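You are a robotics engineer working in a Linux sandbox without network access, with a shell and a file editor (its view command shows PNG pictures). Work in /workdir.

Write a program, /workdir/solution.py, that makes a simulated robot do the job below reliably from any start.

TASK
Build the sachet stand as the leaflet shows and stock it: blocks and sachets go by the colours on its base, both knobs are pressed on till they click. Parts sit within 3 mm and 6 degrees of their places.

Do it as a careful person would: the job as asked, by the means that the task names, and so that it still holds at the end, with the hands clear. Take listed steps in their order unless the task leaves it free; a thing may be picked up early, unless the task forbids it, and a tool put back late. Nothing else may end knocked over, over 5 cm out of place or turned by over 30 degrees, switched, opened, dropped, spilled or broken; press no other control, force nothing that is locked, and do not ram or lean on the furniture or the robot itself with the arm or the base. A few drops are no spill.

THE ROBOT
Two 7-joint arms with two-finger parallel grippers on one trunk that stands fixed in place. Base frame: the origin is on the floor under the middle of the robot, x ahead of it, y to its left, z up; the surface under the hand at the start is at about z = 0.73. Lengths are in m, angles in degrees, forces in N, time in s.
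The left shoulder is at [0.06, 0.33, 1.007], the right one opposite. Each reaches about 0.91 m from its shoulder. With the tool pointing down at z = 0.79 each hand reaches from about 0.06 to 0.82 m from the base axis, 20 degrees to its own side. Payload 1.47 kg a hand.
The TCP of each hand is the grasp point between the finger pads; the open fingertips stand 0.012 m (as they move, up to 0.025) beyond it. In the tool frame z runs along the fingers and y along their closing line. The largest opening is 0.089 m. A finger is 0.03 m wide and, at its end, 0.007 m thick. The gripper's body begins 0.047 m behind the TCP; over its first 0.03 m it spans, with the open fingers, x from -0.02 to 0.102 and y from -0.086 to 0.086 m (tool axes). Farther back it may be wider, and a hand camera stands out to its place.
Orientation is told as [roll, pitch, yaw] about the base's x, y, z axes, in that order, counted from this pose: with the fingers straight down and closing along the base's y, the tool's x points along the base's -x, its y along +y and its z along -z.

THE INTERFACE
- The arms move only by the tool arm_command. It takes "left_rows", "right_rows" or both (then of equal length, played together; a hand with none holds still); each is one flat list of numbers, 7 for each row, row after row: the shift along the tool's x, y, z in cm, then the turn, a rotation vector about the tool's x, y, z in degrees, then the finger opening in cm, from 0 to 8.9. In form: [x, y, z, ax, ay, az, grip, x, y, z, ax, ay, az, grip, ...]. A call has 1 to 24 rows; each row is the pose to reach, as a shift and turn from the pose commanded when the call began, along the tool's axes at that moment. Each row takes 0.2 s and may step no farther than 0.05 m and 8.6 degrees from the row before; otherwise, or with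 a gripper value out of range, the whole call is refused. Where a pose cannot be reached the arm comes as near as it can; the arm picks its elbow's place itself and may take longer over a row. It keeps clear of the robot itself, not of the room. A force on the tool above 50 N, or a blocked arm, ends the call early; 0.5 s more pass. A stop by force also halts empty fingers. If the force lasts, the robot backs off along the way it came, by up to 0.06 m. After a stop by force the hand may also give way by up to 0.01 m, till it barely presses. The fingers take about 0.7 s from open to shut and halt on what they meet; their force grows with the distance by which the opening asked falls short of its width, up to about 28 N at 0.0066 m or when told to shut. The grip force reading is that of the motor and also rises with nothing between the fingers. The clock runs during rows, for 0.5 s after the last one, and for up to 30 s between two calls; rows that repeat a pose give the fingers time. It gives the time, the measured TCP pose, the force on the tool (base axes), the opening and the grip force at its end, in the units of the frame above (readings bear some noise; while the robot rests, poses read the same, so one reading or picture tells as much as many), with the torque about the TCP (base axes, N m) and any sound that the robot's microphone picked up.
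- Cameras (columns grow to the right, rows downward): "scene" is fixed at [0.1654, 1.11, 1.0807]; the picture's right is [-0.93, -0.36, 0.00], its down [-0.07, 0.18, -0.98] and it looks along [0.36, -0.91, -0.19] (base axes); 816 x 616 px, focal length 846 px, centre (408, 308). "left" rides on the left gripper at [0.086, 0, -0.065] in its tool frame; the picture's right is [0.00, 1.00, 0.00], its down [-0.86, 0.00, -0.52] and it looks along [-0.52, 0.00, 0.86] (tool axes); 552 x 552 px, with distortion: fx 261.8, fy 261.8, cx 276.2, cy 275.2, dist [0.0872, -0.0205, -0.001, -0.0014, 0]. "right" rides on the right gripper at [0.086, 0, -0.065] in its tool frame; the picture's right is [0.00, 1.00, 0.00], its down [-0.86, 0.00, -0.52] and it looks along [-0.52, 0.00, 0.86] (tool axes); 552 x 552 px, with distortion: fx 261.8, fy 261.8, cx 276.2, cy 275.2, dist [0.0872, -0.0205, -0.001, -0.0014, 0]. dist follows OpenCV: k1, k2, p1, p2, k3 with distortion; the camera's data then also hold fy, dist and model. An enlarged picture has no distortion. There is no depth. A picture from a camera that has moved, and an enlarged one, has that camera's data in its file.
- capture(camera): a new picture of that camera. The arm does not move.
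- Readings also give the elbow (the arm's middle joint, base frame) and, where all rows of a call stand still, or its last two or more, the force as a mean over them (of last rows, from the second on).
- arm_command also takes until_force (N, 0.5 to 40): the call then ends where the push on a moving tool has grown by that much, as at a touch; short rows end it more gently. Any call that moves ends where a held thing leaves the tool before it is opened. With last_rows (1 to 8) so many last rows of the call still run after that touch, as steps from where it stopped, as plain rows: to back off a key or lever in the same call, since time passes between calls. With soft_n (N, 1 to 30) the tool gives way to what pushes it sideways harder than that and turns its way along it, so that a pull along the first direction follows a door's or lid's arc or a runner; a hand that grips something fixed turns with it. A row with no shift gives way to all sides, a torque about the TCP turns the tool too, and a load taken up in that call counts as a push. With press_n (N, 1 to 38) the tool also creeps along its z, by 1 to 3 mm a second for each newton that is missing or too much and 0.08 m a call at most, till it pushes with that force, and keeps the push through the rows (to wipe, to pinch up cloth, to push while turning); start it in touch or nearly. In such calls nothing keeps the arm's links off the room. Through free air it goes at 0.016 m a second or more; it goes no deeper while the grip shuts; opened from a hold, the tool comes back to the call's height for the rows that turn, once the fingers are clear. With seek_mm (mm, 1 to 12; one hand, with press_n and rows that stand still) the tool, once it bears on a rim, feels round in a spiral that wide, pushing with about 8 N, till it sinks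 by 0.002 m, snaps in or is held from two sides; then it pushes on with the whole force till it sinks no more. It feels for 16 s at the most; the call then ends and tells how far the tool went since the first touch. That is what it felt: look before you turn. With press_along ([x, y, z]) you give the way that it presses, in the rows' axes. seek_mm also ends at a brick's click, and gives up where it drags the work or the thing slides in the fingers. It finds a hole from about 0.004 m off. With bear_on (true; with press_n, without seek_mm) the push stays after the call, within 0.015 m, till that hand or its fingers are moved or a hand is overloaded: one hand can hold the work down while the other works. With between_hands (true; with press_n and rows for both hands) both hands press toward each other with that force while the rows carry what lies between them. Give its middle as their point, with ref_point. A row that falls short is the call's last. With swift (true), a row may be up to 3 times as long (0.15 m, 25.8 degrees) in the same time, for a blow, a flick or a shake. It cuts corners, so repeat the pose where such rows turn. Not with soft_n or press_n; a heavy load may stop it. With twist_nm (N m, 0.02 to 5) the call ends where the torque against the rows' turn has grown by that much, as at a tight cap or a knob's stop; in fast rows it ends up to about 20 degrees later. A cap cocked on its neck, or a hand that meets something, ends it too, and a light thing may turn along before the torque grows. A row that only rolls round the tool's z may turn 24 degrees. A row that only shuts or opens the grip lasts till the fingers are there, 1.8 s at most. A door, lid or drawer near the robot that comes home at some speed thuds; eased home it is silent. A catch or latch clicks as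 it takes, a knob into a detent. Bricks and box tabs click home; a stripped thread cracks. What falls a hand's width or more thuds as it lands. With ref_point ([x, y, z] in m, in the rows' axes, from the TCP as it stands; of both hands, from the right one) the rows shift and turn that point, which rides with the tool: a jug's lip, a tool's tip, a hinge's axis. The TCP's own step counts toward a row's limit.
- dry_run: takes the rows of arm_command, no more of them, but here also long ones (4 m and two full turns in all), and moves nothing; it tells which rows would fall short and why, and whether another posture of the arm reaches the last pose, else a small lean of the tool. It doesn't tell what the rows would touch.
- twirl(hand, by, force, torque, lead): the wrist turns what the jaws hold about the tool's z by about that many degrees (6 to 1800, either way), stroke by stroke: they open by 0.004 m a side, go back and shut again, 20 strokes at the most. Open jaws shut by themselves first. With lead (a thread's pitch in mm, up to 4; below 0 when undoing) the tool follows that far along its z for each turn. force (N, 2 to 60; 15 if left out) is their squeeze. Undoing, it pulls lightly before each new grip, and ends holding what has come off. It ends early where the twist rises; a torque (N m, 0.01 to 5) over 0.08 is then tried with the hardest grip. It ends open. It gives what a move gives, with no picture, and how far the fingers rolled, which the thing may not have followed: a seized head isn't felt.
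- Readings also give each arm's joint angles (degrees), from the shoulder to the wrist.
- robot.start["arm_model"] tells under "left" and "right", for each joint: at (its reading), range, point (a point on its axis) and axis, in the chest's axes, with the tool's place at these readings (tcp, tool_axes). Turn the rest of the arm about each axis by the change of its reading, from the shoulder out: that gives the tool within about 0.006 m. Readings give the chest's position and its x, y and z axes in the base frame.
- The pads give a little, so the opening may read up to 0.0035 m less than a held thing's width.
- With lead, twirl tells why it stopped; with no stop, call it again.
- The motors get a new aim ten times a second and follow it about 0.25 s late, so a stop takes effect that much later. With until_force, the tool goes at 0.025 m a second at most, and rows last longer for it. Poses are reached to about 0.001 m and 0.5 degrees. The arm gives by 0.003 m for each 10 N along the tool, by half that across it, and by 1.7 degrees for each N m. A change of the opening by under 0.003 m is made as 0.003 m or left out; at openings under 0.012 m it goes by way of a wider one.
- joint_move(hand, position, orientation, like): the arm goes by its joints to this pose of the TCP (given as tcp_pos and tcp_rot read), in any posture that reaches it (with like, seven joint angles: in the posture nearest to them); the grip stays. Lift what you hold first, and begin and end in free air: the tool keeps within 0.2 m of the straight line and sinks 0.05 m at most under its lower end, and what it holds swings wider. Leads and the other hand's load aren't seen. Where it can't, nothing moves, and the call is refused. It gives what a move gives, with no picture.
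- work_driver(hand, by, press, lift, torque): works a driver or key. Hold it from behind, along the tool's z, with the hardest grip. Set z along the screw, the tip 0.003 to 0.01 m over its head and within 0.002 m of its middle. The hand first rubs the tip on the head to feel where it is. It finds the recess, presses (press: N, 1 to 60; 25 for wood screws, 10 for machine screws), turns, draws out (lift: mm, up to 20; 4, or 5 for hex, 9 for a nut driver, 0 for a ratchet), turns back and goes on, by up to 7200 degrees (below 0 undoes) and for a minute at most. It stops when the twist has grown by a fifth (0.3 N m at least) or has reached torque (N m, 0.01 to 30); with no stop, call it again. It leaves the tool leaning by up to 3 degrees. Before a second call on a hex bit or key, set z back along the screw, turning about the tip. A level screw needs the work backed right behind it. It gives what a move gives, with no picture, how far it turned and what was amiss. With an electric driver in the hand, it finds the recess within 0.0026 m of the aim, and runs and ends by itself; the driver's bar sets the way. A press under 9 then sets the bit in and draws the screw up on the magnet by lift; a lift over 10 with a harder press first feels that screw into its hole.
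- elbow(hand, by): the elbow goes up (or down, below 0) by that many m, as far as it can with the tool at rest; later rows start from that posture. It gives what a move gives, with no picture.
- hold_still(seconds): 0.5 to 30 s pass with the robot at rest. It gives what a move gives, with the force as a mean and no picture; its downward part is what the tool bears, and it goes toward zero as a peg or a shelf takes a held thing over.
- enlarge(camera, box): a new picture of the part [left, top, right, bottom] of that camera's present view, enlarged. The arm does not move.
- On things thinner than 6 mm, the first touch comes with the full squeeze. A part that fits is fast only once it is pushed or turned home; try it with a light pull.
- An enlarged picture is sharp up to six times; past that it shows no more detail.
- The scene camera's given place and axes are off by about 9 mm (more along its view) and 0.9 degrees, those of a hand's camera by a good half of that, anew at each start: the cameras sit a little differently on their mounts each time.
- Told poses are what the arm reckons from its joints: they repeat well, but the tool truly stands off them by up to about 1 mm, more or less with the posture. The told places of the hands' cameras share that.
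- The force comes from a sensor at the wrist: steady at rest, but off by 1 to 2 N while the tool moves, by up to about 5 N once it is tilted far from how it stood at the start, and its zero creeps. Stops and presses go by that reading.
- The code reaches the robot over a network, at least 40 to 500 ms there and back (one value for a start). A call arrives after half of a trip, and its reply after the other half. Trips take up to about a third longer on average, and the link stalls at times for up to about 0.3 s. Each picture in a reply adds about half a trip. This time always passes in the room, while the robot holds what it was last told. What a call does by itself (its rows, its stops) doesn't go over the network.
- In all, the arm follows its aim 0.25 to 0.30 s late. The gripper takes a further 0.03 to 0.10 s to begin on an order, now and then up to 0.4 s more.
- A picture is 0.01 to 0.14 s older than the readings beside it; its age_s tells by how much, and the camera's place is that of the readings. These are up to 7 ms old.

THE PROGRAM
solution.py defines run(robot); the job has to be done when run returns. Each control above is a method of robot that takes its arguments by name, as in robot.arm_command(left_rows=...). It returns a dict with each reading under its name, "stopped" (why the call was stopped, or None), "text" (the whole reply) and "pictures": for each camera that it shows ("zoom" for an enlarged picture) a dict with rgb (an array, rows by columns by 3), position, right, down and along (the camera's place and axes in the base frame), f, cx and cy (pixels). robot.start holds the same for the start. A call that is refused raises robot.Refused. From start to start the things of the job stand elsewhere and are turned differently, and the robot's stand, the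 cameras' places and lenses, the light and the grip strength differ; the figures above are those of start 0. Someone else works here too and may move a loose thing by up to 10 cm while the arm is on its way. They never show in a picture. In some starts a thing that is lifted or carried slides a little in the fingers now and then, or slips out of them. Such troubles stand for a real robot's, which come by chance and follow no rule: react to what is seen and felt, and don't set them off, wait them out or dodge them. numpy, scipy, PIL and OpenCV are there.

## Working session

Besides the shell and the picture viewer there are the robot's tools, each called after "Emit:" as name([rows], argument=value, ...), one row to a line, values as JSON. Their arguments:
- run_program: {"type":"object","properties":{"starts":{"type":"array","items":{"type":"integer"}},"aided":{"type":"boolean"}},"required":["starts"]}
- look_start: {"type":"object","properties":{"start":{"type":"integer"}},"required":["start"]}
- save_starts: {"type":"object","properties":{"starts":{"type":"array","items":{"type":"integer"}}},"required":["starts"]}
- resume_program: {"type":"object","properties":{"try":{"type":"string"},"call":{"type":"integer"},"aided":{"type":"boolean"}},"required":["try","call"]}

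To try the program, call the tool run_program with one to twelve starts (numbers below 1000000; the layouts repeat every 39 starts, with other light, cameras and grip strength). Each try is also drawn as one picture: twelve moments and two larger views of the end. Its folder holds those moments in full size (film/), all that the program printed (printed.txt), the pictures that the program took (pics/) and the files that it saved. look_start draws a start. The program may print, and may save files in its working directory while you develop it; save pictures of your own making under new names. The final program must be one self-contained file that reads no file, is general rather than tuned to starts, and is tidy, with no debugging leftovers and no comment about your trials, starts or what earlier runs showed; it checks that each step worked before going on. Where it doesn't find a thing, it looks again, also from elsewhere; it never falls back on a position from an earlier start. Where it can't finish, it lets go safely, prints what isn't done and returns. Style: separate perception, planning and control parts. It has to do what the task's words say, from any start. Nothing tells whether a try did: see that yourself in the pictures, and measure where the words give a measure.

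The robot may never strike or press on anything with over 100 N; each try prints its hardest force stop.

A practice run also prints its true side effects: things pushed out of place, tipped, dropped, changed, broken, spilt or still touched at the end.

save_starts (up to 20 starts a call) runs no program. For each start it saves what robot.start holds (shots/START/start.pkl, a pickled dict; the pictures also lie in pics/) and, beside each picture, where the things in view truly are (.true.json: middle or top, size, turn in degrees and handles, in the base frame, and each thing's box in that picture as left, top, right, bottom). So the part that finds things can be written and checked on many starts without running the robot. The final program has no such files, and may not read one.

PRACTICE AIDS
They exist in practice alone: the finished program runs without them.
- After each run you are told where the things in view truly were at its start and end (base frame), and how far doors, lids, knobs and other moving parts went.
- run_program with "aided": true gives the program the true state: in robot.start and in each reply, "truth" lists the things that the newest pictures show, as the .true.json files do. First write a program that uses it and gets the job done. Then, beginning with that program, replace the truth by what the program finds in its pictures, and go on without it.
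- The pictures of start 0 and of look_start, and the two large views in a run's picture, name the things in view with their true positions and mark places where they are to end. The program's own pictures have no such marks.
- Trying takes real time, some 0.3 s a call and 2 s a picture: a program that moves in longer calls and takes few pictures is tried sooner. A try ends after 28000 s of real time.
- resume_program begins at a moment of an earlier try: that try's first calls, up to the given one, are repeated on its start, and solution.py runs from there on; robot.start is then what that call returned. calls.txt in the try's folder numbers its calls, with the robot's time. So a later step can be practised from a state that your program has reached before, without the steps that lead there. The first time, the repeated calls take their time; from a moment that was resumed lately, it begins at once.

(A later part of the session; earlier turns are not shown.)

```bash
cd /workdir && cat src/55_planning* src/56_grasps* src/58_leaflet*
```

```text
# ----------------------------------------------------------------------------
# Planning, part 2: free room and routes.
# ----------------------------------------------------------------------------

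ARM_RADIUS = 60.0
HOVER = 25.0
CEILING = 1130.0
SIDESTEPS = [shift()] + [pose(yaw=a) @ shift(6) @ pose(yaw=-a) for a in range(0, 360, 45)]


class Room:
    """The table and the bodies on it as they stand now, for measuring clearances."""

    def __init__(self, bodies):
        self.bodies = list(bodies)
        self.backs = [inv(b.world) for b in self.bodies]
        self.bounds = np.array([(b.corners.min(0), b.corners.max(0)) for b in self.bodies]).reshape(-1, 2, 3)

    def clearance(self, shape, T, limit):
        """How far the shape at T keeps from the bodies, up to limit."""
        corners = apply(T, shape.corners)
        near = ((self.bounds[:, 0] < corners.max(0) + limit) & (self.bounds[:, 1] > corners.min(0) - limit)).all(1)
        for k in np.flatnonzero(near):
            other, relative = self.bodies[k].shape, self.backs[k] @ T
            limit = other.nearest(apply(relative, shape.wire), limit)
            limit = shape.nearest(apply(inv(relative), other.wire), limit) if limit > 0 else limit
            if limit <= 0:
                break
        return limit

    def buries(self, point):
        """Whether the point lies within one of the bodies."""
        return any(b.shape.distance(apply(back, [point]))[0] < 0 for b, back in zip(self.bodies, self.backs))

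    def spares(self, arm, T):
        """Whether the wrist and the forearm keep off everything with the tool at T."""
        points = arm.forearm(T)
        return points[:, 2].min() > TABLE + ARM_RADIUS and all(
            body.shape.nearest(apply(back, points), ARM_RADIUS) >= ARM_RADIUS
            for body, back, (_, high) in zip(self.bodies, self.backs, self.bounds)
            if high[2] + ARM_RADIUS > points[:, 2].min())

    def leeway(self, pieces, T, limit, floor=1.0):
        """How far the pieces (shape, pose in the tool) keep from the bodies with the tool at T, up to limit."""
        for shape, offset in pieces:
            if apply(T @ offset, shape.corners)[:, 2].min() < TABLE + floor:
                return -np.inf
            limit = self.clearance(shape, T @ offset, limit)
        return limit

    def free(self, pieces, poses, margin, floor=1.0):
        return all(self.leeway(pieces, T, margin, floor) >= margin for T in poses)


def line(A, B, step=12.0):
    length, angle = gap(A, B)
    count = int(max(length / step, angle / 8)) + 1
    return [blend(A, B, k / count) for k in range(1, count + 1)]


def sweep(A, B, turn):
    """Poses from A to B that turn about the vertical by turn, so that an upright load stays upright."""
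    unturned = pose(yaw=-turn) @ B
    count = int(max(np.linalg.norm(B[:3, 3] - A[:3, 3]) / 30, (abs(turn) + gap(A, unturned)[1]) / 8)) + 1
    poses = []
    for s in np.arange(1, count + 1) / count:
        T = pose(yaw=s * turn) @ blend(A, unturned, s)
        T[:3, 3] = (1 - s) * A[:3, 3] + s * B[:3, 3]
        poses.append(T)
    return poses


def climb(arm, room, pieces, T):
    """Poses that rise from T as far as they can, and shy away from what they pass."""
    poses, least = [T], room.leeway(pieces, T, 3.0, -3.0) - 0.5
    while T[2, 3] < CEILING:
        above, best = arm.pulled_in(raised(T, 12), min(25.0, arm.spare_reach(T) + 4)), -np.inf
        for aside in SIDESTEPS:
            leeway = room.leeway(pieces, aside @ above, 8.0, -3.0)
            if leeway > best + 0.5:
                T, best = aside @ above, leeway
            if best > 7.5:
                break
        if best < least:
            break
        poses.append(T)
    return poses


def thinned(poses):
    """The path without the poses that lie straight between their neighbours."""
    kept = [poses[0]]
    for T, after in zip(poses[1:], poses[2:]):
        if unit(T[:3, 3] - kept[-1][:3, 3]) @ unit(after[:3, 3] - T[:3, 3]) < 0.995:
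            kept.append(T)
    return kept + poses[1:][-1:]


def route(arm, room, pieces, start, joints, goal):
    """A path of tool poses that rises, crosses over everything and comes down to goal; or None."""
    R = goal[:3, :3] @ start[:3, :3].T
    turn = np.degrees(np.arctan2(R[1, 0] - R[0, 1], R[0, 0] + R[1, 1]))
    climbs = [climb(arm, room, pieces, T) for T in (start, goal)]
    for margin, way in itertools.product((22, 10), (turn, turn - np.copysign(360, turn))):
        for level in np.arange(min(start[2, 3], goal[2, 3]), CEILING + 20, 24.0):
            up, down = (poses[:1 + sum(T[2, 3] < level for T in poses[1:])] for poses in climbs)
            across = [arm.pulled_in(T, 25) for T in sweep(up[-1], down[-1], way)[:-1]]
            probes = across[len(across) // 2:] + across[:len(across) // 2] + [up[-1], down[-1]]
            if room.free(pieces, probes, margin, 2 * margin) and all(room.spares(arm, T) for T in across):
                path = thinned(up)[1:] + across + thinned(down[::-1])
                if arm.follow(joints, path)[1] > 4:
                    return path
                break
    return None


# ----------------------------------------------------------------------------
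# Planning, part 3: how to hold a part, and how to pass it from hand to hand.
# ----------------------------------------------------------------------------

FAIR, LAST_RESORT = 14.0, 40.0
MEETING_PLACES = ((430, 0, 1030), (480, 0, 1100))


class Grasp:
    """A way to hold a part: the tool's pose in the part's frame, and what speaks against it."""

    def __init__(self, kind, T, width, bite, cost=0.0, style=None):
        self.kind, self.T, self.width, self.bite, self.cost, self.style = kind, T, width, bite, cost, style

    def possible(self):
        """Whether the part fits under the gripper's body, between its links and between its open pads."""
        part = Room([Body(self.kind.shape, np.eye(4))])
        return all(part.clearance(gripper_shape(self.width + 8, pads), self.T, least) >= least
                   for pads, least in ((False, 5.9), (True, 1.5)))

    @property
    def pinch(self):
        """The frame, in the tool's, about which the part turns if it slips."""
        return shift(z=fingertip(self.width) - min(self.bite, 16) / 2)

    @property
    def shut(self):
        """The opening to ask for: a sachet's edges bear only a light squeeze."""
        return self.width - 4 if self.kind is SACHET and self.width > 10 else 0

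    def backed_off(self, by):
        return self.T @ shift(z=-by)

    def opened(self, by):
        return min(self.width + by, FULLY_OPEN)


def pinched_section(shape, middle, axis, width, plane):
    """The points, in the plane midway between the pads, at which the pads would both bear."""
    reach = np.ceil(shape.radius) + 30
    cells = middle + np.mgrid[-reach:reach, -reach:reach].reshape(2, -1).T @ plane
    cells = cells[((cells > shape.low - 0.1) & (cells < shape.high + 0.1)).all(1)]
    inner = width / 2 - 1 if width > 10 else 0
    return cells[np.all([(shape.distance(cells + side * inner * axis) < 0.05)
                         & (shape.distance(cells + side * (width / 2 + 1.5) * axis) > 0) for side in (1, -1)], axis=0)]


@functools.lru_cache(maxsize=None)
def grasps(kind):
    shape, found = kind.shape, []
    for axis, width, asides, bites, *height in kind.grips:
        axis = np.array(axis)
        top = np.array(ACROSS) if axis[2] else UP
        side = np.cross(top, axis)
        section = pinched_section(shape, np.array([0, 0, *(height or shape.middle[2:])]), axis, width, [side, top])
        centre = section.mean(0)
        angles = range(0, 360, 15) if axis[2] else [*range(-60, 65, 5), *range(75, 300, 15)]
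        for angle, aside in itertools.product(np.radians(angles), {sign * a for a in asides for sign in (1, -1)}):
            z = np.sin(angle) * side - np.cos(angle) * top
            x = np.cross(axis, z)
            strip = section[np.abs((section - centre) @ x - aside) < 15] - centre
            for bite in bites if len(strip) else ():
                tip = (strip @ z).min() + bite
                held = strip[(strip @ z < tip) & (strip @ z > tip - 40)]
                cost = 250 / len(held) + abs(held.mean(0) @ side) / 25 + 3 / bite
                for sign in (1, -1) if abs(held.mean(0) @ x - aside) < 11.5 else ():
                    T = shift(*(centre + aside * x + (tip - fingertip(width)) * z))
                    T[:3, :3] = np.c_[sign * x, sign * axis, z]
                    found.append(Grasp(kind, T, width, bite, cost, (width, bite, aside, round(angle / 0.5))))
    return found


def strain(spare):
    """The cost of working with so little reach to spare."""
    return np.where(spare < 5, np.inf, (np.clip(70 - spare, 0, None) / 30) ** 2 + 25 / np.maximum(spare, 5))


class Site:
    """A pose at which a part is to be taken or let go, and which it leaves or reaches by rise, straight up or down."""

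    TAKING = ((18, 0.0), (11, 0.4), (7, 1.5))
    LEAVING = ((12, 0.0), (7, 0.2))

    def __init__(self, room, T, rise, openings, cost=0.0, drops=(0,)):
        self.room, self.T, self.rise, self.openings, self.cost, self.drops = room, T, rise, openings, cost, drops
        self.fingers, self.arms = functools.cache(self.fingers), functools.cache(self.arms)

    def estimate(self, hand, tools):
        """The cost of the tilt and of the stretch, for each of the tool's poses in the part's frame."""
        spare = np.minimum(*(hand.arm.spare_reach(raised(self.T, up) @ tools) for up in (0, self.rise)))
        tilt = np.degrees(np.arccos(np.clip(-(self.T @ tools)[..., 2, 2], -1, 1)))
        return np.where(tilt < 63, self.cost + (tilt / 31) ** 2 + strain(spare), np.inf)

    def squeeze(self, opening, poses):
        """The cost of passing close by the things around."""
        least = 6.0
        for T in poses:
            least = self.room.leeway([(gripper_shape(opening), np.eye(4))], T, least, 0.7)
            if least < 0.4:
                return np.inf
        return ((6 - least) / 4) ** 2

    def fingers(self, grasp):
        """The cost of finding room for the fingers, their best opening, and how far above the site they let go."""
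        for drop in self.drops if grasp.possible else ():
            T = raised(self.T, drop)
            shut = self.squeeze(grasp.width, [raised(T, up) @ grasp.T for up in np.linspace(0, self.rise, 4)])
            way = [T @ grasp.backed_off(by) for by in np.linspace(0, grasp.bite + 12, 4)]
            best = (np.inf, 0)
            for extra, cost in self.openings if np.isfinite(shut) else ():
                if best[0] > max(cost, shut):
                    best = min(best, (cost + max(shut, self.squeeze(grasp.opened(extra), way)), grasp.opened(extra)))
            if np.isfinite(best[0]):
                return best[0] + drop / 8, best[1], drop
        return np.inf, None, 0

    def arms(self, hand, grasp):
        """The cost of coming near the joints' ends; infinite where the arm cannot do it."""
        arm, T = hand.arm, self.T @ grasp.T
        partner = Room([Body(gripper_shape(FULLY_OPEN), hand.partner.berth)])
        if partner.clearance(gripper_shape(FULLY_OPEN), raised(T, 80), 40) < 40 or not self.room.spares(arm, T):
            return np.inf
        joints = arm.easy_posture(T)
        if joints is None or arm.follow(joints, [raised(T, self.rise)])[1] < 6:
            return np.inf
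        return max(0.0, abs(joints[6]) - 110) / 40


def taken_at(thing):
    """The pose in which the closing fingers leave a part: one that leans in its rack is set upright."""
    return thing.world if thing.parent is None else upright(thing.world, thing.shape.high[2] - 15)


def lift_for(kind):
    return max(20.0, kind.entry + 4)


def sources(room, thing):
    """The sites at which the thing may be taken; a sachet may be tipped a little in its slot."""
    tips = (0, -3, 3) if thing.kind is SACHET and thing.parent else (0,)
    return [Site(room, taken_at(thing) @ shift(z=26) @ pose(roll=tip) @ shift(z=-26), lift_for(thing.kind), Site.TAKING,
                 2.0 * bool(tip)) for tip in tips]


def seats(room, kind, T):
    """The sites at which a part may be let go on the stand; a rail slides the last bit by itself."""
    return [Site(room, T @ pose(yaw=turn), kind.entry + 8, Site.LEAVING, drops=(0, 3, 7) if kind is RAIL else (0,))
            for turn in kind.turns]


class Plan:
    """How one hand holds a part, and the sites at which it takes it or lets it go."""

    def __init__(self, hand, grasp, sites, cost):
        self.hand, self.grasp, self.sites, self.cost = hand, grasp, sites, cost


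def plans(hands, options, *choices, shunned=(), limit=FAIR, varied=False):
    """Yield the Plans that hold a part in one of these ways at one site out of each choice, the cheapest first.

    The hands and orientations in shunned cost more; with varied, each hand comes with each style of grasp only once.
    """
    tools, queue, styles = np.array([g.T for g in options]), [], set()
    for hand in hands:
        own = np.array([g.cost for g in options])
        for T in (T for other, T in shunned if other is hand):
            own += 1.5 * (np.einsum("nij,ij->n", tools[:, :3, :3], T[:3, :3]) > 2.9)
        estimates = {site: site.estimate(hand, tools) for choice in choices for site in choice}
        for sites in itertools.product(*choices):
            total = own + sum(estimates[site] for site in sites)
            queue += [(total[k], hand, options[k], sites) for k in np.flatnonzero(total < limit)]
    queue = [(cost, 0, k, *rest) for k, (cost, *rest) in enumerate(queue)]
    heapq.heapify(queue)
    while queue:
        cost, stage, k, hand, grasp, sites = heapq.heappop(queue)
        if varied and (hand, grasp.style) in styles:
            continue
        if stage == 2 * len(sites):
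            styles.add((hand, grasp.style))
            yield Plan(hand, grasp, sites, cost)
            continue
        site = sites[stage % len(sites)]
        cost += site.fingers(grasp)[0] if stage < len(sites) else site.arms(hand, grasp)
        if cost < limit:
            heapq.heappush(queue, (cost, stage + 1, k, hand, grasp, sites))


def elbow_room(given, taken):
    """How far the grippers keep apart, up to 8, while one hand comes and takes a part and the other goes."""
    least = 8.0
    for still, moving in ((given, taken), (taken, given)):
        other = Room([Body(gripper_shape(still.width), still.T)])
        for opening, by in [(moving.width, 0), *((moving.opened(14), by) for by in (0, 15, 40))]:
            least = other.clearance(gripper_shape(opening), moving.backed_off(by), least) if least > 0 else least
    return least


def takers(given, options):
    """Yield the options that leave the two grippers room, each with the cost of their closeness."""
    other, back = gripper_shape(given.width), inv(given.T)
    for start in range(0, len(options), 200):
        batch = options[start:start + 200]
        corners = np.array([apply(back @ g.T, np.resize(gripper_shape(g.width).corners, (96, 3))) for g in batch])
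        apart = other.distances(corners.reshape(-1, 3), 2.0).reshape(len(batch), -1).min(1) >= 1.9
        for taken in itertools.compress(batch, apart):
            if taken.possible and (room := elbow_room(given, taken)) >= 1.9:
                yield taken, (8 - room) ** 2 / 12


def meetings(room, giver, given, taken):
    """Yield poses of the part in mid-air at which both hands can hold it, each from its own side."""
    holds = {giver: given, giver.partner: taken}
    left, right = (holds[hand].T for hand in sorted(holds, key=lambda hand: -hand.arm.shoulder[1]))
    y = unit(apply(left, -200 * UP) - apply(right, -200 * UP))
    ahead = left[:3, 2] + right[:3, 2] + 0.01 * left[:3, 0] + 0.003 * left[:3, 1]
    x = unit(ahead - (ahead @ y) * y)
    between = shift(*(left[:3, 3] + right[:3, 3]) / 2)
    between[:3, :3] = np.c_[x, y, np.cross(x, y)]
    pitches = (60, 30, 90, 0) + ((120, -30, 150, -60, 180, -90, 210, -120) if np.linalg.norm(ahead) < 0.7 else ())
    for place, pitch in itertools.product(MEETING_PLACES, pitches):
        T = pose(place, pitch=pitch) @ inv(between)
        pieces = [(given.kind.shape, np.eye(4)), *((gripper_shape(g.width), g.T) for g in holds.values())]
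        if room.free(pieces, [T], 40) and all(
                room.spares(hand.arm, T @ g.T) and hand.arm.easy_posture(T @ g.backed_off(by), 15) is not None
                for hand, g in holds.items() for by in (0, g.bite + 50)):
            yield T


class Passing:
    """Plans how a part gets to one of the goals by way of the other hand."""

    def __init__(self, room, hands, kind, goals):
        self.room, self.goals = room, goals
        self.any = sorted(grasps(kind), key=lambda g: g.cost)
        own, tools = np.array([g.cost for g in self.any]), np.array([g.T for g in self.any])
        costs = {hand: own + np.min([site.estimate(hand, tools) for site in goals], axis=0) for hand in hands}
        self.final = {hand: [self.any[k] for k in np.argsort(cost) if cost[k] < FAIR] for hand, cost in costs.items()}

    def offers(self, giver, given, twice):
        """Yield (cost, the other hand's grasp, the meeting place); with twice that hand has to give the part back."""
        taker = giver.partner
        for taken, cost in itertools.islice(takers(given, self.any if twice else self.final[taker]), 8 if twice else 150):
            if twice:
                onward = next((taken.cost + back[0] for back in self.offers(taker, taken, False)), None)
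            else:
                onward = next((plan.cost for plan in plans([taker], [taken], self.goals)), None)
            for T in itertools.islice(meetings(self.room, giver, given, taken), onward is not None):
                yield cost + onward, taken, T

    def best(self, holds):
        """The best of the Plans to begin with, the other hand's grasp and the meeting place; or None."""
        holds = list(itertools.islice(holds, 150))
        for twice, count in ((False, 150), (True, 20)):
            least, best = np.inf, None
            for hold in holds[:count]:
                for cost, taken, T in itertools.islice(self.offers(hold.hand, hold.grasp, twice), 5 * (hold.cost + 1 < least)):
                    if hold.cost + cost < least:
                        least, best = hold.cost + cost, (hold, taken, T)
            if best:
                return best
        return None


def hover(hand, site):
    """The tool's pose with its load well above a seat."""
    return hand.arm.pulled_in(hand.pose_for(raised(site.T, hand.load.kind.entry + HOVER)), 8)
# ----------------------------------------------------------------------------
# Planning, part 4: the leaflet's steps, and where to look from.
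# ----------------------------------------------------------------------------

class Step:
    """One part to be fitted: its place on the base, and the earlier steps whose parts receive it."""

    def __init__(self, kind, T, colour=None, rests_on=(), span=30.0):
        self.kind, self.T, self.colour, self.rests_on, self.span = kind, T, colour, list(rests_on), span
        self.thing, self.done, self.presses = None, False, 0

    def __str__(self):
        return f"{self.colour} {self.kind.name}" if self.colour else self.kind.name

    @property
    def contacts(self):
        """The two points, in the seat's frame, where the part's foot first meets the stand."""
        return np.array([(-self.span, 0, self.kind.entry), (self.span, 0, self.kind.entry)], float)

    def seat(self, base):
        """Where the part has to go, given how the parts that receive it stand."""
        if not self.rests_on:
            return base.world @ self.T
        ends = (self.rests_on[0].thing, self.rests_on[-1].thing)
        a, b = (apply(inv(self.T) @ end.T @ inv(end.home) @ self.T, point) for end, point in zip(ends, self.contacts))
        yaw = np.degrees(np.arctan2(b[1] - a[1], b[0] - a[0]))
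        return base.world @ self.T @ pose((*(a + b)[:2] / 2, 0), yaw)

    def nearest_turn(self, seat, T):
        """The turn about its upright axis that takes the part at T nearest to the seat's heading."""
        yaw = heading(inv(seat) @ T)
        return pose(yaw=yaw if self.kind is KNOB else 180 * round(yaw / 180))

    def takes(self, thing):
        return thing.kind is self.kind and thing.colour == self.colour

    def seated(self, base, thing):
        """Whether the thing sits in this step's place; a knob may still wait for its press, a sachet lean in its slot."""
        seat = self.seat(base)
        miss = untwist(inv(seat @ self.nearest_turn(seat, thing.world)) @ thing.world)
        return (np.linalg.norm(miss[:2]) < (4.5 if self.kind is SACHET else 2.8)
                and abs(miss[2]) < (7 if self.kind is KNOB else 2)
                and np.linalg.norm(miss[3:]) < (9 if self.kind in (SACHET, KNOB) else 4))

    def accept(self, base, thing):
        """Make the thing a part of the stand."""
        thing.attach(base)
        thing.home = self.T @ self.nearest_turn(self.T, thing.T)
        self.thing, self.done = thing, self.kind is not KNOB

    def trials(self):
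        """For each fresh look, the offsets at which to feel for the opening; a sachet turns in the fingers if it is rubbed."""
        if self.kind is SACHET:
            return [[(x, 0)] for x in (0, 0, 1.3, -1.3, 2.2, -2.2)]
        spiral = [(0.6 + 0.14 * k) * np.array([np.cos(2.4 * k + 0.9), np.sin(2.4 * k + 0.9)]) for k in range(9)]
        return [[(0, 0)] + [way * self.kind.feel * aside for aside in spiral] for way in (1, -1, 1.4)]


def leaflet_steps(dots):
    blocks = [Step(BLOCK, pose((x, 0, POCKET_FLOOR), 90), colour) for x, colour in zip(POCKETS, dots)]
    sachets = [Step(SACHET, block.T @ shift(0, y, 4), block.colour, [block]) for block in blocks for y in (13.5, -13.5)]
    boards = [Step(BOARD, pose((x, 0, 6), 90)) for x in (-105, 105)]
    rails = [Step(RAIL, shift(0, y, 16), None, boards, 105) for y in (42, -42)]
    bar = Step(BAR, shift(0, 0, 141), None, boards, 105)
    knobs = [Step(KNOB, board.T @ shift(z=147), None, [board], 7) for board in boards]
    return [*blocks, *sachets, *boards, *rails, bar, *knobs, Step(SIGN, shift(0, 0, 145), None, [bar], 45)]


def aimed(target, distance, yaw, pitch):
    """The tool pose of that yaw and pitch whose camera looks at the target from that far."""
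    T = tool_pose((0, 0, 0), yaw, pitch)
    return shift(*(np.asarray(target) - apply(T @ CAMERA, distance * UP))) @ T


def outward(arm):
    return np.sign(arm.shoulder[1])


def overhead(arm, x, y):
    """A pose for looking straight down on that place of the table."""
    bearing = np.degrees(np.arctan2(y - arm.shoulder[1], x - arm.shoulder[0]))
    return arm.pulled_in(aimed((x, y, TABLE), 440, 180 + bearing / 2, 25), 30)


def ring_poses(arm, x, y):
    """For each of five sides, the poses from which to look down on that place, the best first."""
    target = shift(x, y, TABLE + 20)
    bearing = np.degrees(np.arctan2(y - arm.shoulder[1], x - arm.shoulder[0]))
    above = aimed((0, 0, 0), 370, 180 + bearing / 2, 31)
    for side in bearing + np.arange(36, 360, 72):
        options = (arm.pulled_in(target @ pose(yaw=side, pitch=tilt) @ pose(yaw=spin - side) @ raised(above, higher), 25)
                   for tilt, higher in ((24, 0), (14, 50)) for spin in (0, -60, 60))
        yield [T for T in options if arm.easy_posture(T) is not None]


def calibration_poses(arm, base):
    target = base.middle
    bearing = np.degrees(np.arctan2(*(target - arm.shoulder)[1::-1]))
    return [arm.pulled_in(aimed(target, 390, bearing + outward(arm) * turn, pitch), 30)
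            for turn, pitch in ((95, 8), (180, 25), (265, 8))]


def watch_pose(arm, base):
    """Where the idle hand waits: beside the stand, out of the way, with its camera on it."""
    for azimuth in range(50, 95, 5):
        T = aimed(base.middle + 145 * UP, 445, -outward(arm) * azimuth, -37)
        if (T @ CAMERA)[0, 3] > 300:
            break
    return arm.pulled_in(T, 30)
```

```bash
cd /workdir && cat src/70_control* src/80_crew*
```

```text
# ----------------------------------------------------------------------------
# Control, part 1: one hand with its camera and its force sensor.
# ----------------------------------------------------------------------------

class Stuck(Exception):
    """The job cannot be finished."""


class Trouble(Exception):
    """A step did not go as planned."""


class Lost(Trouble):
    """A thing is not where it was believed to be, and has to be searched for."""

    def __init__(self, thing, how):
        super().__init__(f"the {thing} {how}")
        thing.lost = True


class Hand:
    def __init__(self, robot, side, readings):
        self.robot, self.side, self.readings = robot, side, readings
        chest = shift(*(1000 * np.array(readings["chest position"])))
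        chest[:3, :3] = np.array(readings["chest axes"]).T
        self.arm = Arm(readings["arm_model"][side], chest)
        self.mount, self.tool = Frame(), Frame()
        self.drift = Frame(parent=self.tool)
        self.hold, self.load, self.taken = Frame(parent=self.drift), None, None
        self.lens = View(readings["pictures"][side], self.mount)
        self.opening, self.clicks, self.setbacks = min(self.width, FULLY_OPEN), 0, 0
        self.partner = self.berth = None
        self.sync(self.lens)
        self.aim = self.T

    def read(self, name):
        return np.array(self.readings[f"{self.side}_{name}"], float)

    @property
    def told(self):
        roll, pitch, yaw = self.read("tcp_rot")
        return tool_pose(1000 * self.read("tcp_pos"), yaw, pitch, roll)

    @property
    def T(self):
        return self.tool.T

    @property
    def joints(self):
        return self.read("joint angles")

    @property
    def width(self):
        return 1000 * float(self.read("grip_width"))

    def body(self, camera=True):
        return Body(gripper_shape(round(self.width), True, camera), self.drift.world)

    @property
    def pieces(self):
        """The shapes that move with the tool, and their poses in it."""
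        pieces = [(gripper_shape(round(max(self.width, self.opening))), np.eye(4))]
        return pieces + ([(self.load.shape, self.hold.T @ self.load.T)] if self.load else [])

    def sync(self, view):
        """Take the tool's pose from the place of its camera."""
        self.tool.T = view.told.copy()
        self.offset = self.T[:3, 3] - self.told[:3, 3]

    def note(self, reply):
        self.readings.update(reply)
        self.clicks += any(sound in str(reply.get("heard", "")) for sound in ("snap", "click"))
        self.tool.T = shift(*self.offset) @ self.told

    def picture(self, points=None):
        """The whole picture, or the enlarged part of it around the points; None if these are out of view."""
        if points is None:
            return self.robot.capture(camera=self.side)["pictures"][self.side]
        self.lens.told = self.drift.world
        pixels = self.lens.project(points)
        low, high = (pixels.min(0) - 6).clip(0, self.lens.size), (pixels.max(0) + 6).clip(0, self.lens.size)
        if (high - low).min() < 10:
            return None
        half = max((high - low).max() / 2, self.lens.size[0] / 12)
        middle = ((low + high) / 2).clip(half, self.lens.size - half)
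        region = [int(round(v)) for v in (*(middle - half), *(middle + half))]
        return self.robot.enlarge(camera=self.side, box=region)["pictures"]["zoom"]

    def play(self, poses, **options):
        """One call that goes through the poses.  Returns why it ended early, or None."""
        rows = []
        for T in poses:
            v = untwist(inv(self.aim) @ T)
            rows += [*(v[:3] / 10), *v[3:], self.opening / 10]
        reply = self.robot.arm_command(**{f"{self.side}_rows": [float(v) for v in rows]}, **options)
        self.note(reply)
        early = reply["stopped"] or next((key for key in reply if "out of reach" in key), None)
        if early:
            passed = [blend(A, B, s) for A, B in zip([self.aim, *poses], poses) for s in (0.25, 0.5, 0.75, 1)]
            poses = [min(passed, key=lambda T: sum(gap(T, self.T)))]
        # The joints stick and slip about their aim, so only a share of a small miss is taken as lasting.
        length, angle = gap(poses[-1], self.T)
        self.aim = blend(poses[-1], self.T, 0.3 if length < 1.3 and angle < 0.5 else 1.0)
        self.check_load()
        return early

    @property
    def holds(self):
        return self.width > 1.5 and self.read("grasp_force") > 0.5

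    def check_load(self):
        if self.load and not self.holds:
            raise Lost(self.let_go(), "slipped out of the fingers")

    def move(self, *path, step=35.0, rest=0, **options):
        """Go along straight lines through the poses.  Returns why it ended early, or None."""
        poses, T = [], self.aim
        for goal in path:
            length, angle = gap(T, goal)
            count = int(max(length / step, angle / 7.5) - 1e-6) + 1
            poses += [blend(T, goal, (k + 1) / count) for k in range(count)]
            T = goal
        poses += [T] * rest
        while poses:
            count = 1
            while count < min(24, len(poses)) and gap(self.aim, poses[count])[1] < 170:
                count += 1
            length, angle = gap(self.aim, poses[0])
            if length > 48 or angle > 8.4:
                poses.insert(0, blend(self.aim, poses[0], 1 / np.ceil(max(length / 35, angle / 7.5))))
                continue
            early = self.play(poses[:count], **options)
            if early:
                return early
            poses = poses[count:]
        return None

    def go(self, *path, **options):
        early = self.move(*path, **options)
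        if early:
            raise Trouble(f"the {self.side} arm did not get there ({early})")

    def press(self, force):
        """Push straight down for a moment."""
        self.play([self.aim] * 8, press_n=force, press_along=[float(v) for v in -self.T[2, :3]])

    def swing(self, goal, joints):
        """Go by the joints to goal, in the given posture.  Tells whether the robot did it."""
        roll, pitch, yaw = Rotation.from_matrix((goal @ TOOL_DOWN)[:3, :3]).as_euler("xyz", degrees=True)
        try:
            self.note(self.robot.joint_move(
                hand=self.side, position=[float(v) / 1000 for v in goal[:3, 3] - self.offset],
                orientation=[float(roll), float(pitch), float(yaw)], like=[float(v) for v in joints]))
        except self.robot.Refused:
            return False
        self.aim = self.T
        self.check_load()
        return gap(self.T, goal)[0] < 10

    def grip(self, opening):
        self.opening = float(np.clip(opening, 0, FULLY_OPEN))
        self.play([self.aim] * 2)

    def open(self):
        """Open empty fingers wide, out of the camera's way."""
        if self.opening < FULLY_OPEN and not self.load:
            self.grip(FULLY_OPEN)

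    def take(self, thing, grasp):
        """Note that the thing now rides in the fingers."""
        self.load, self.taken, self.hold.T, self.setbacks = thing, grasp, grasp.pinch, 0
        thing.parent, thing.T = self.hold, inv(grasp.T @ grasp.pinch)

    def let_go(self):
        """Note that the held thing now stands by itself, and return it."""
        thing, self.load = self.load, None
        thing.attach(None)
        return thing

    @property
    def grasp(self):
        """How the load is held now, after any sliding."""
        grasp = Grasp(self.load.kind, inv(self.hold.T @ self.load.T), self.taken.width, self.taken.bite)
        grasp.possible = True
        return grasp

    def pose_for(self, T):
        """The tool pose that brings the held thing to T."""
        return T @ inv(self.drift.T @ self.hold.T @ self.load.T)
# ----------------------------------------------------------------------------
# Control, part 2: both hands move through the scene and look at it.
# ----------------------------------------------------------------------------

HIGH = 1050.0
KIT = [(PLATE_RACK, None, 1), (SACHET_RACK, None, 1), *((BLOCK, c, 1) for c in COLOURS), (BAR, None, 1), (KNOB, None, 2)]
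LOOKOUTS = [(x, y) for x in (520, 740) for y in (0, 240, -240)]


class Crew:
    def __init__(self, robot):
        readings = dict(robot.start)
        self.hands = left, right = [Hand(robot, side, readings) for side in ("left", "right")]
        left.partner, right.partner = right, left
        self.scene = Scene()

    def way(self, hand, goal):
        room = Room(self.scene.without(hand.load) + [hand.partner.body()])
        return route(hand.arm, room, hand.pieces, hand.T, hand.joints, goal)

    def travel(self, hand, goal):
        """Take the hand to goal over everything; an empty hand also gets an easy posture."""
        path, easy = self.way(hand, goal), hand.arm.easy_posture(goal, 5)
        if easy is not None and (path is None or not hand.load and np.abs(hand.arm.follow(hand.joints, path)[0] - easy).max() > 60):
            self.unwind(hand, goal)
            path = self.way(hand, goal)
        if path is None:
            raise Trouble(f"the {hand.side} arm has no free way")
        hand.drift.T = np.eye(4)
        hand.go(*path, rest=1)

    def unwind(self, hand, goal):
        """Rise, and swing into an easy posture over goal."""
        height = CEILING if hand.load else HIGH
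        start, end = (hand.arm.pulled_in(raised(T, max(0.0, height - T[2, 3])), 30) for T in (hand.T, goal))
        if hand.T[2, 3] < height - 10:
            hand.move(start)
        joints = hand.arm.easy_posture(end, 5)
        if joints is not None:
            hand.swing(end, joints)

    def stand_by(self, hand):
        if gap(hand.T, hand.berth)[0] > 25:
            self.travel(hand, hand.berth)
        hand.open()

    def look(self, hand, points=None, drift=None):
        """A list with the hand's view, enlarged around the points if any are given."""
        picture = hand.picture(points)
        if picture is None:
            return []
        view = View(picture, hand.mount, drift)
        hand.sync(view)
        view.screens = [hand.body(camera=False), hand.partner.body()]
        return [view]

    def look_twice(self, hand, *regions):
        """Views of each region from the working hand and from the other, which also shows the whole stand."""
        stand, other = apply(self.scene.base.world, box(-130, 130, -60, 60, 0, 100)), hand.partner
        views = self.look(other, np.vstack([stand, *regions]), other.drift)
        for k, points in enumerate(regions):
            views += self.look(hand, points, hand.drift)
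            views += self.look(other, points, other.drift) if k or len(regions) == 1 else []
        return views

    def look_around(self, x, y):
        """Whole and enlarged views of a place on the table from several sides."""
        hand, views = min(self.hands, key=lambda h: (bool(h.load), -y * outward(h.arm))), []
        self.stand_by(hand.partner)
        for options in ring_poses(hand.arm, x, y):
            for T in options:
                with contextlib.suppress(Trouble):
                    self.travel(hand, T)
                    hand.open()
                    views += self.look(hand) + self.look(hand, circle(x, y, 170, TABLE + 20))
                    break
        return views

    def lookouts(self, near):
        """Yield sets of views of the table, beginning near that place."""
        for place in [near, *sorted(LOOKOUTS, key=lambda p: np.hypot(p[0] - near[0], p[1] - near[1]))]:
            yield self.look_around(*place)

    def moor(self):
        """Give each hand its place beside the stand."""
        for hand in self.hands:
            hand.berth = watch_pose(hand.arm, self.scene.base)

    def search(self, thing):
        """Find a lost thing again."""
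        if not any(self.scene.recover(views, thing) for views in self.lookouts(thing.middle[:2])):
            raise Stuck(f"the {thing} is not to be found")
        if thing is self.scene.base:
            self.moor()

    def find(self, views, kind, colour=None):
        """Add a part that stands on the table to the scene, looking from elsewhere if the views do not show it."""
        if not any(self.scene.identify(some, kind, colour) for some in itertools.chain([views], self.lookouts((620, 0)))):
            raise Stuck(f"the {kind.name} is not to be found")

    def survey(self):
        """Calibrate the cameras on the base and find all parts.  Returns the colours of the base's dots."""
        scene, views = self.scene, []
        for hand in self.hands:
            hand.berth = overhead(hand.arm, 620, 200 * outward(hand.arm))
            self.unwind(hand, hand.berth)
        for hand in self.hands:
            views += self.look(hand)
        if not any(scene.identify([view], BASE) for view in views):
            self.find(views, BASE)
        above, around = list(views), []
        self.moor()
        self.stand_by(self.hands[1])
        for hand in self.hands:
            for k, T in enumerate([*calibration_poses(hand.arm, scene.base), hand.berth]):
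                self.travel(hand, T)
                around += self.look(hand) + self.look(hand, apply(scene.base.T, 1.1 * BASE.shape.corners))
                above += around[-2:-1] if k == 1 else []
        if not scene.calibrate(views + around):
            raise Stuck("the cameras do not agree on the base")
        for kind, colour, count in KIT:
            for _ in range(count):
                self.find(above, kind, colour)
        leaflet = find_leaflet(above, scene.base)
        scene.scenery += [leaflet] if leaflet else []
        scene.bare = bare_table(above, scene.things)
        return self.read_colours(views + around)

    def read_colours(self, views):
        """Tell the colours of the sachets and of the dots, looking closer while they do not add up."""
        scene = self.scene
        for _ in range(4):
            for sachet in scene.all(SACHET):
                sachet.colour = scene.read_colour(views, sachet) or sachet.colour
            dots = scene.read_dots(views)
            if any(len(scene.all(SACHET, colour)) != 2 for colour in COLOURS):
                views = views + self.look_around(*scene.all(SACHET_RACK)[0].middle[:2])
            elif set(dots) != set(COLOURS):
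                views = views + self.look_around(*scene.base.middle[:2])
            else:
                return dots
        raise Stuck("the colours cannot be told apart")
```

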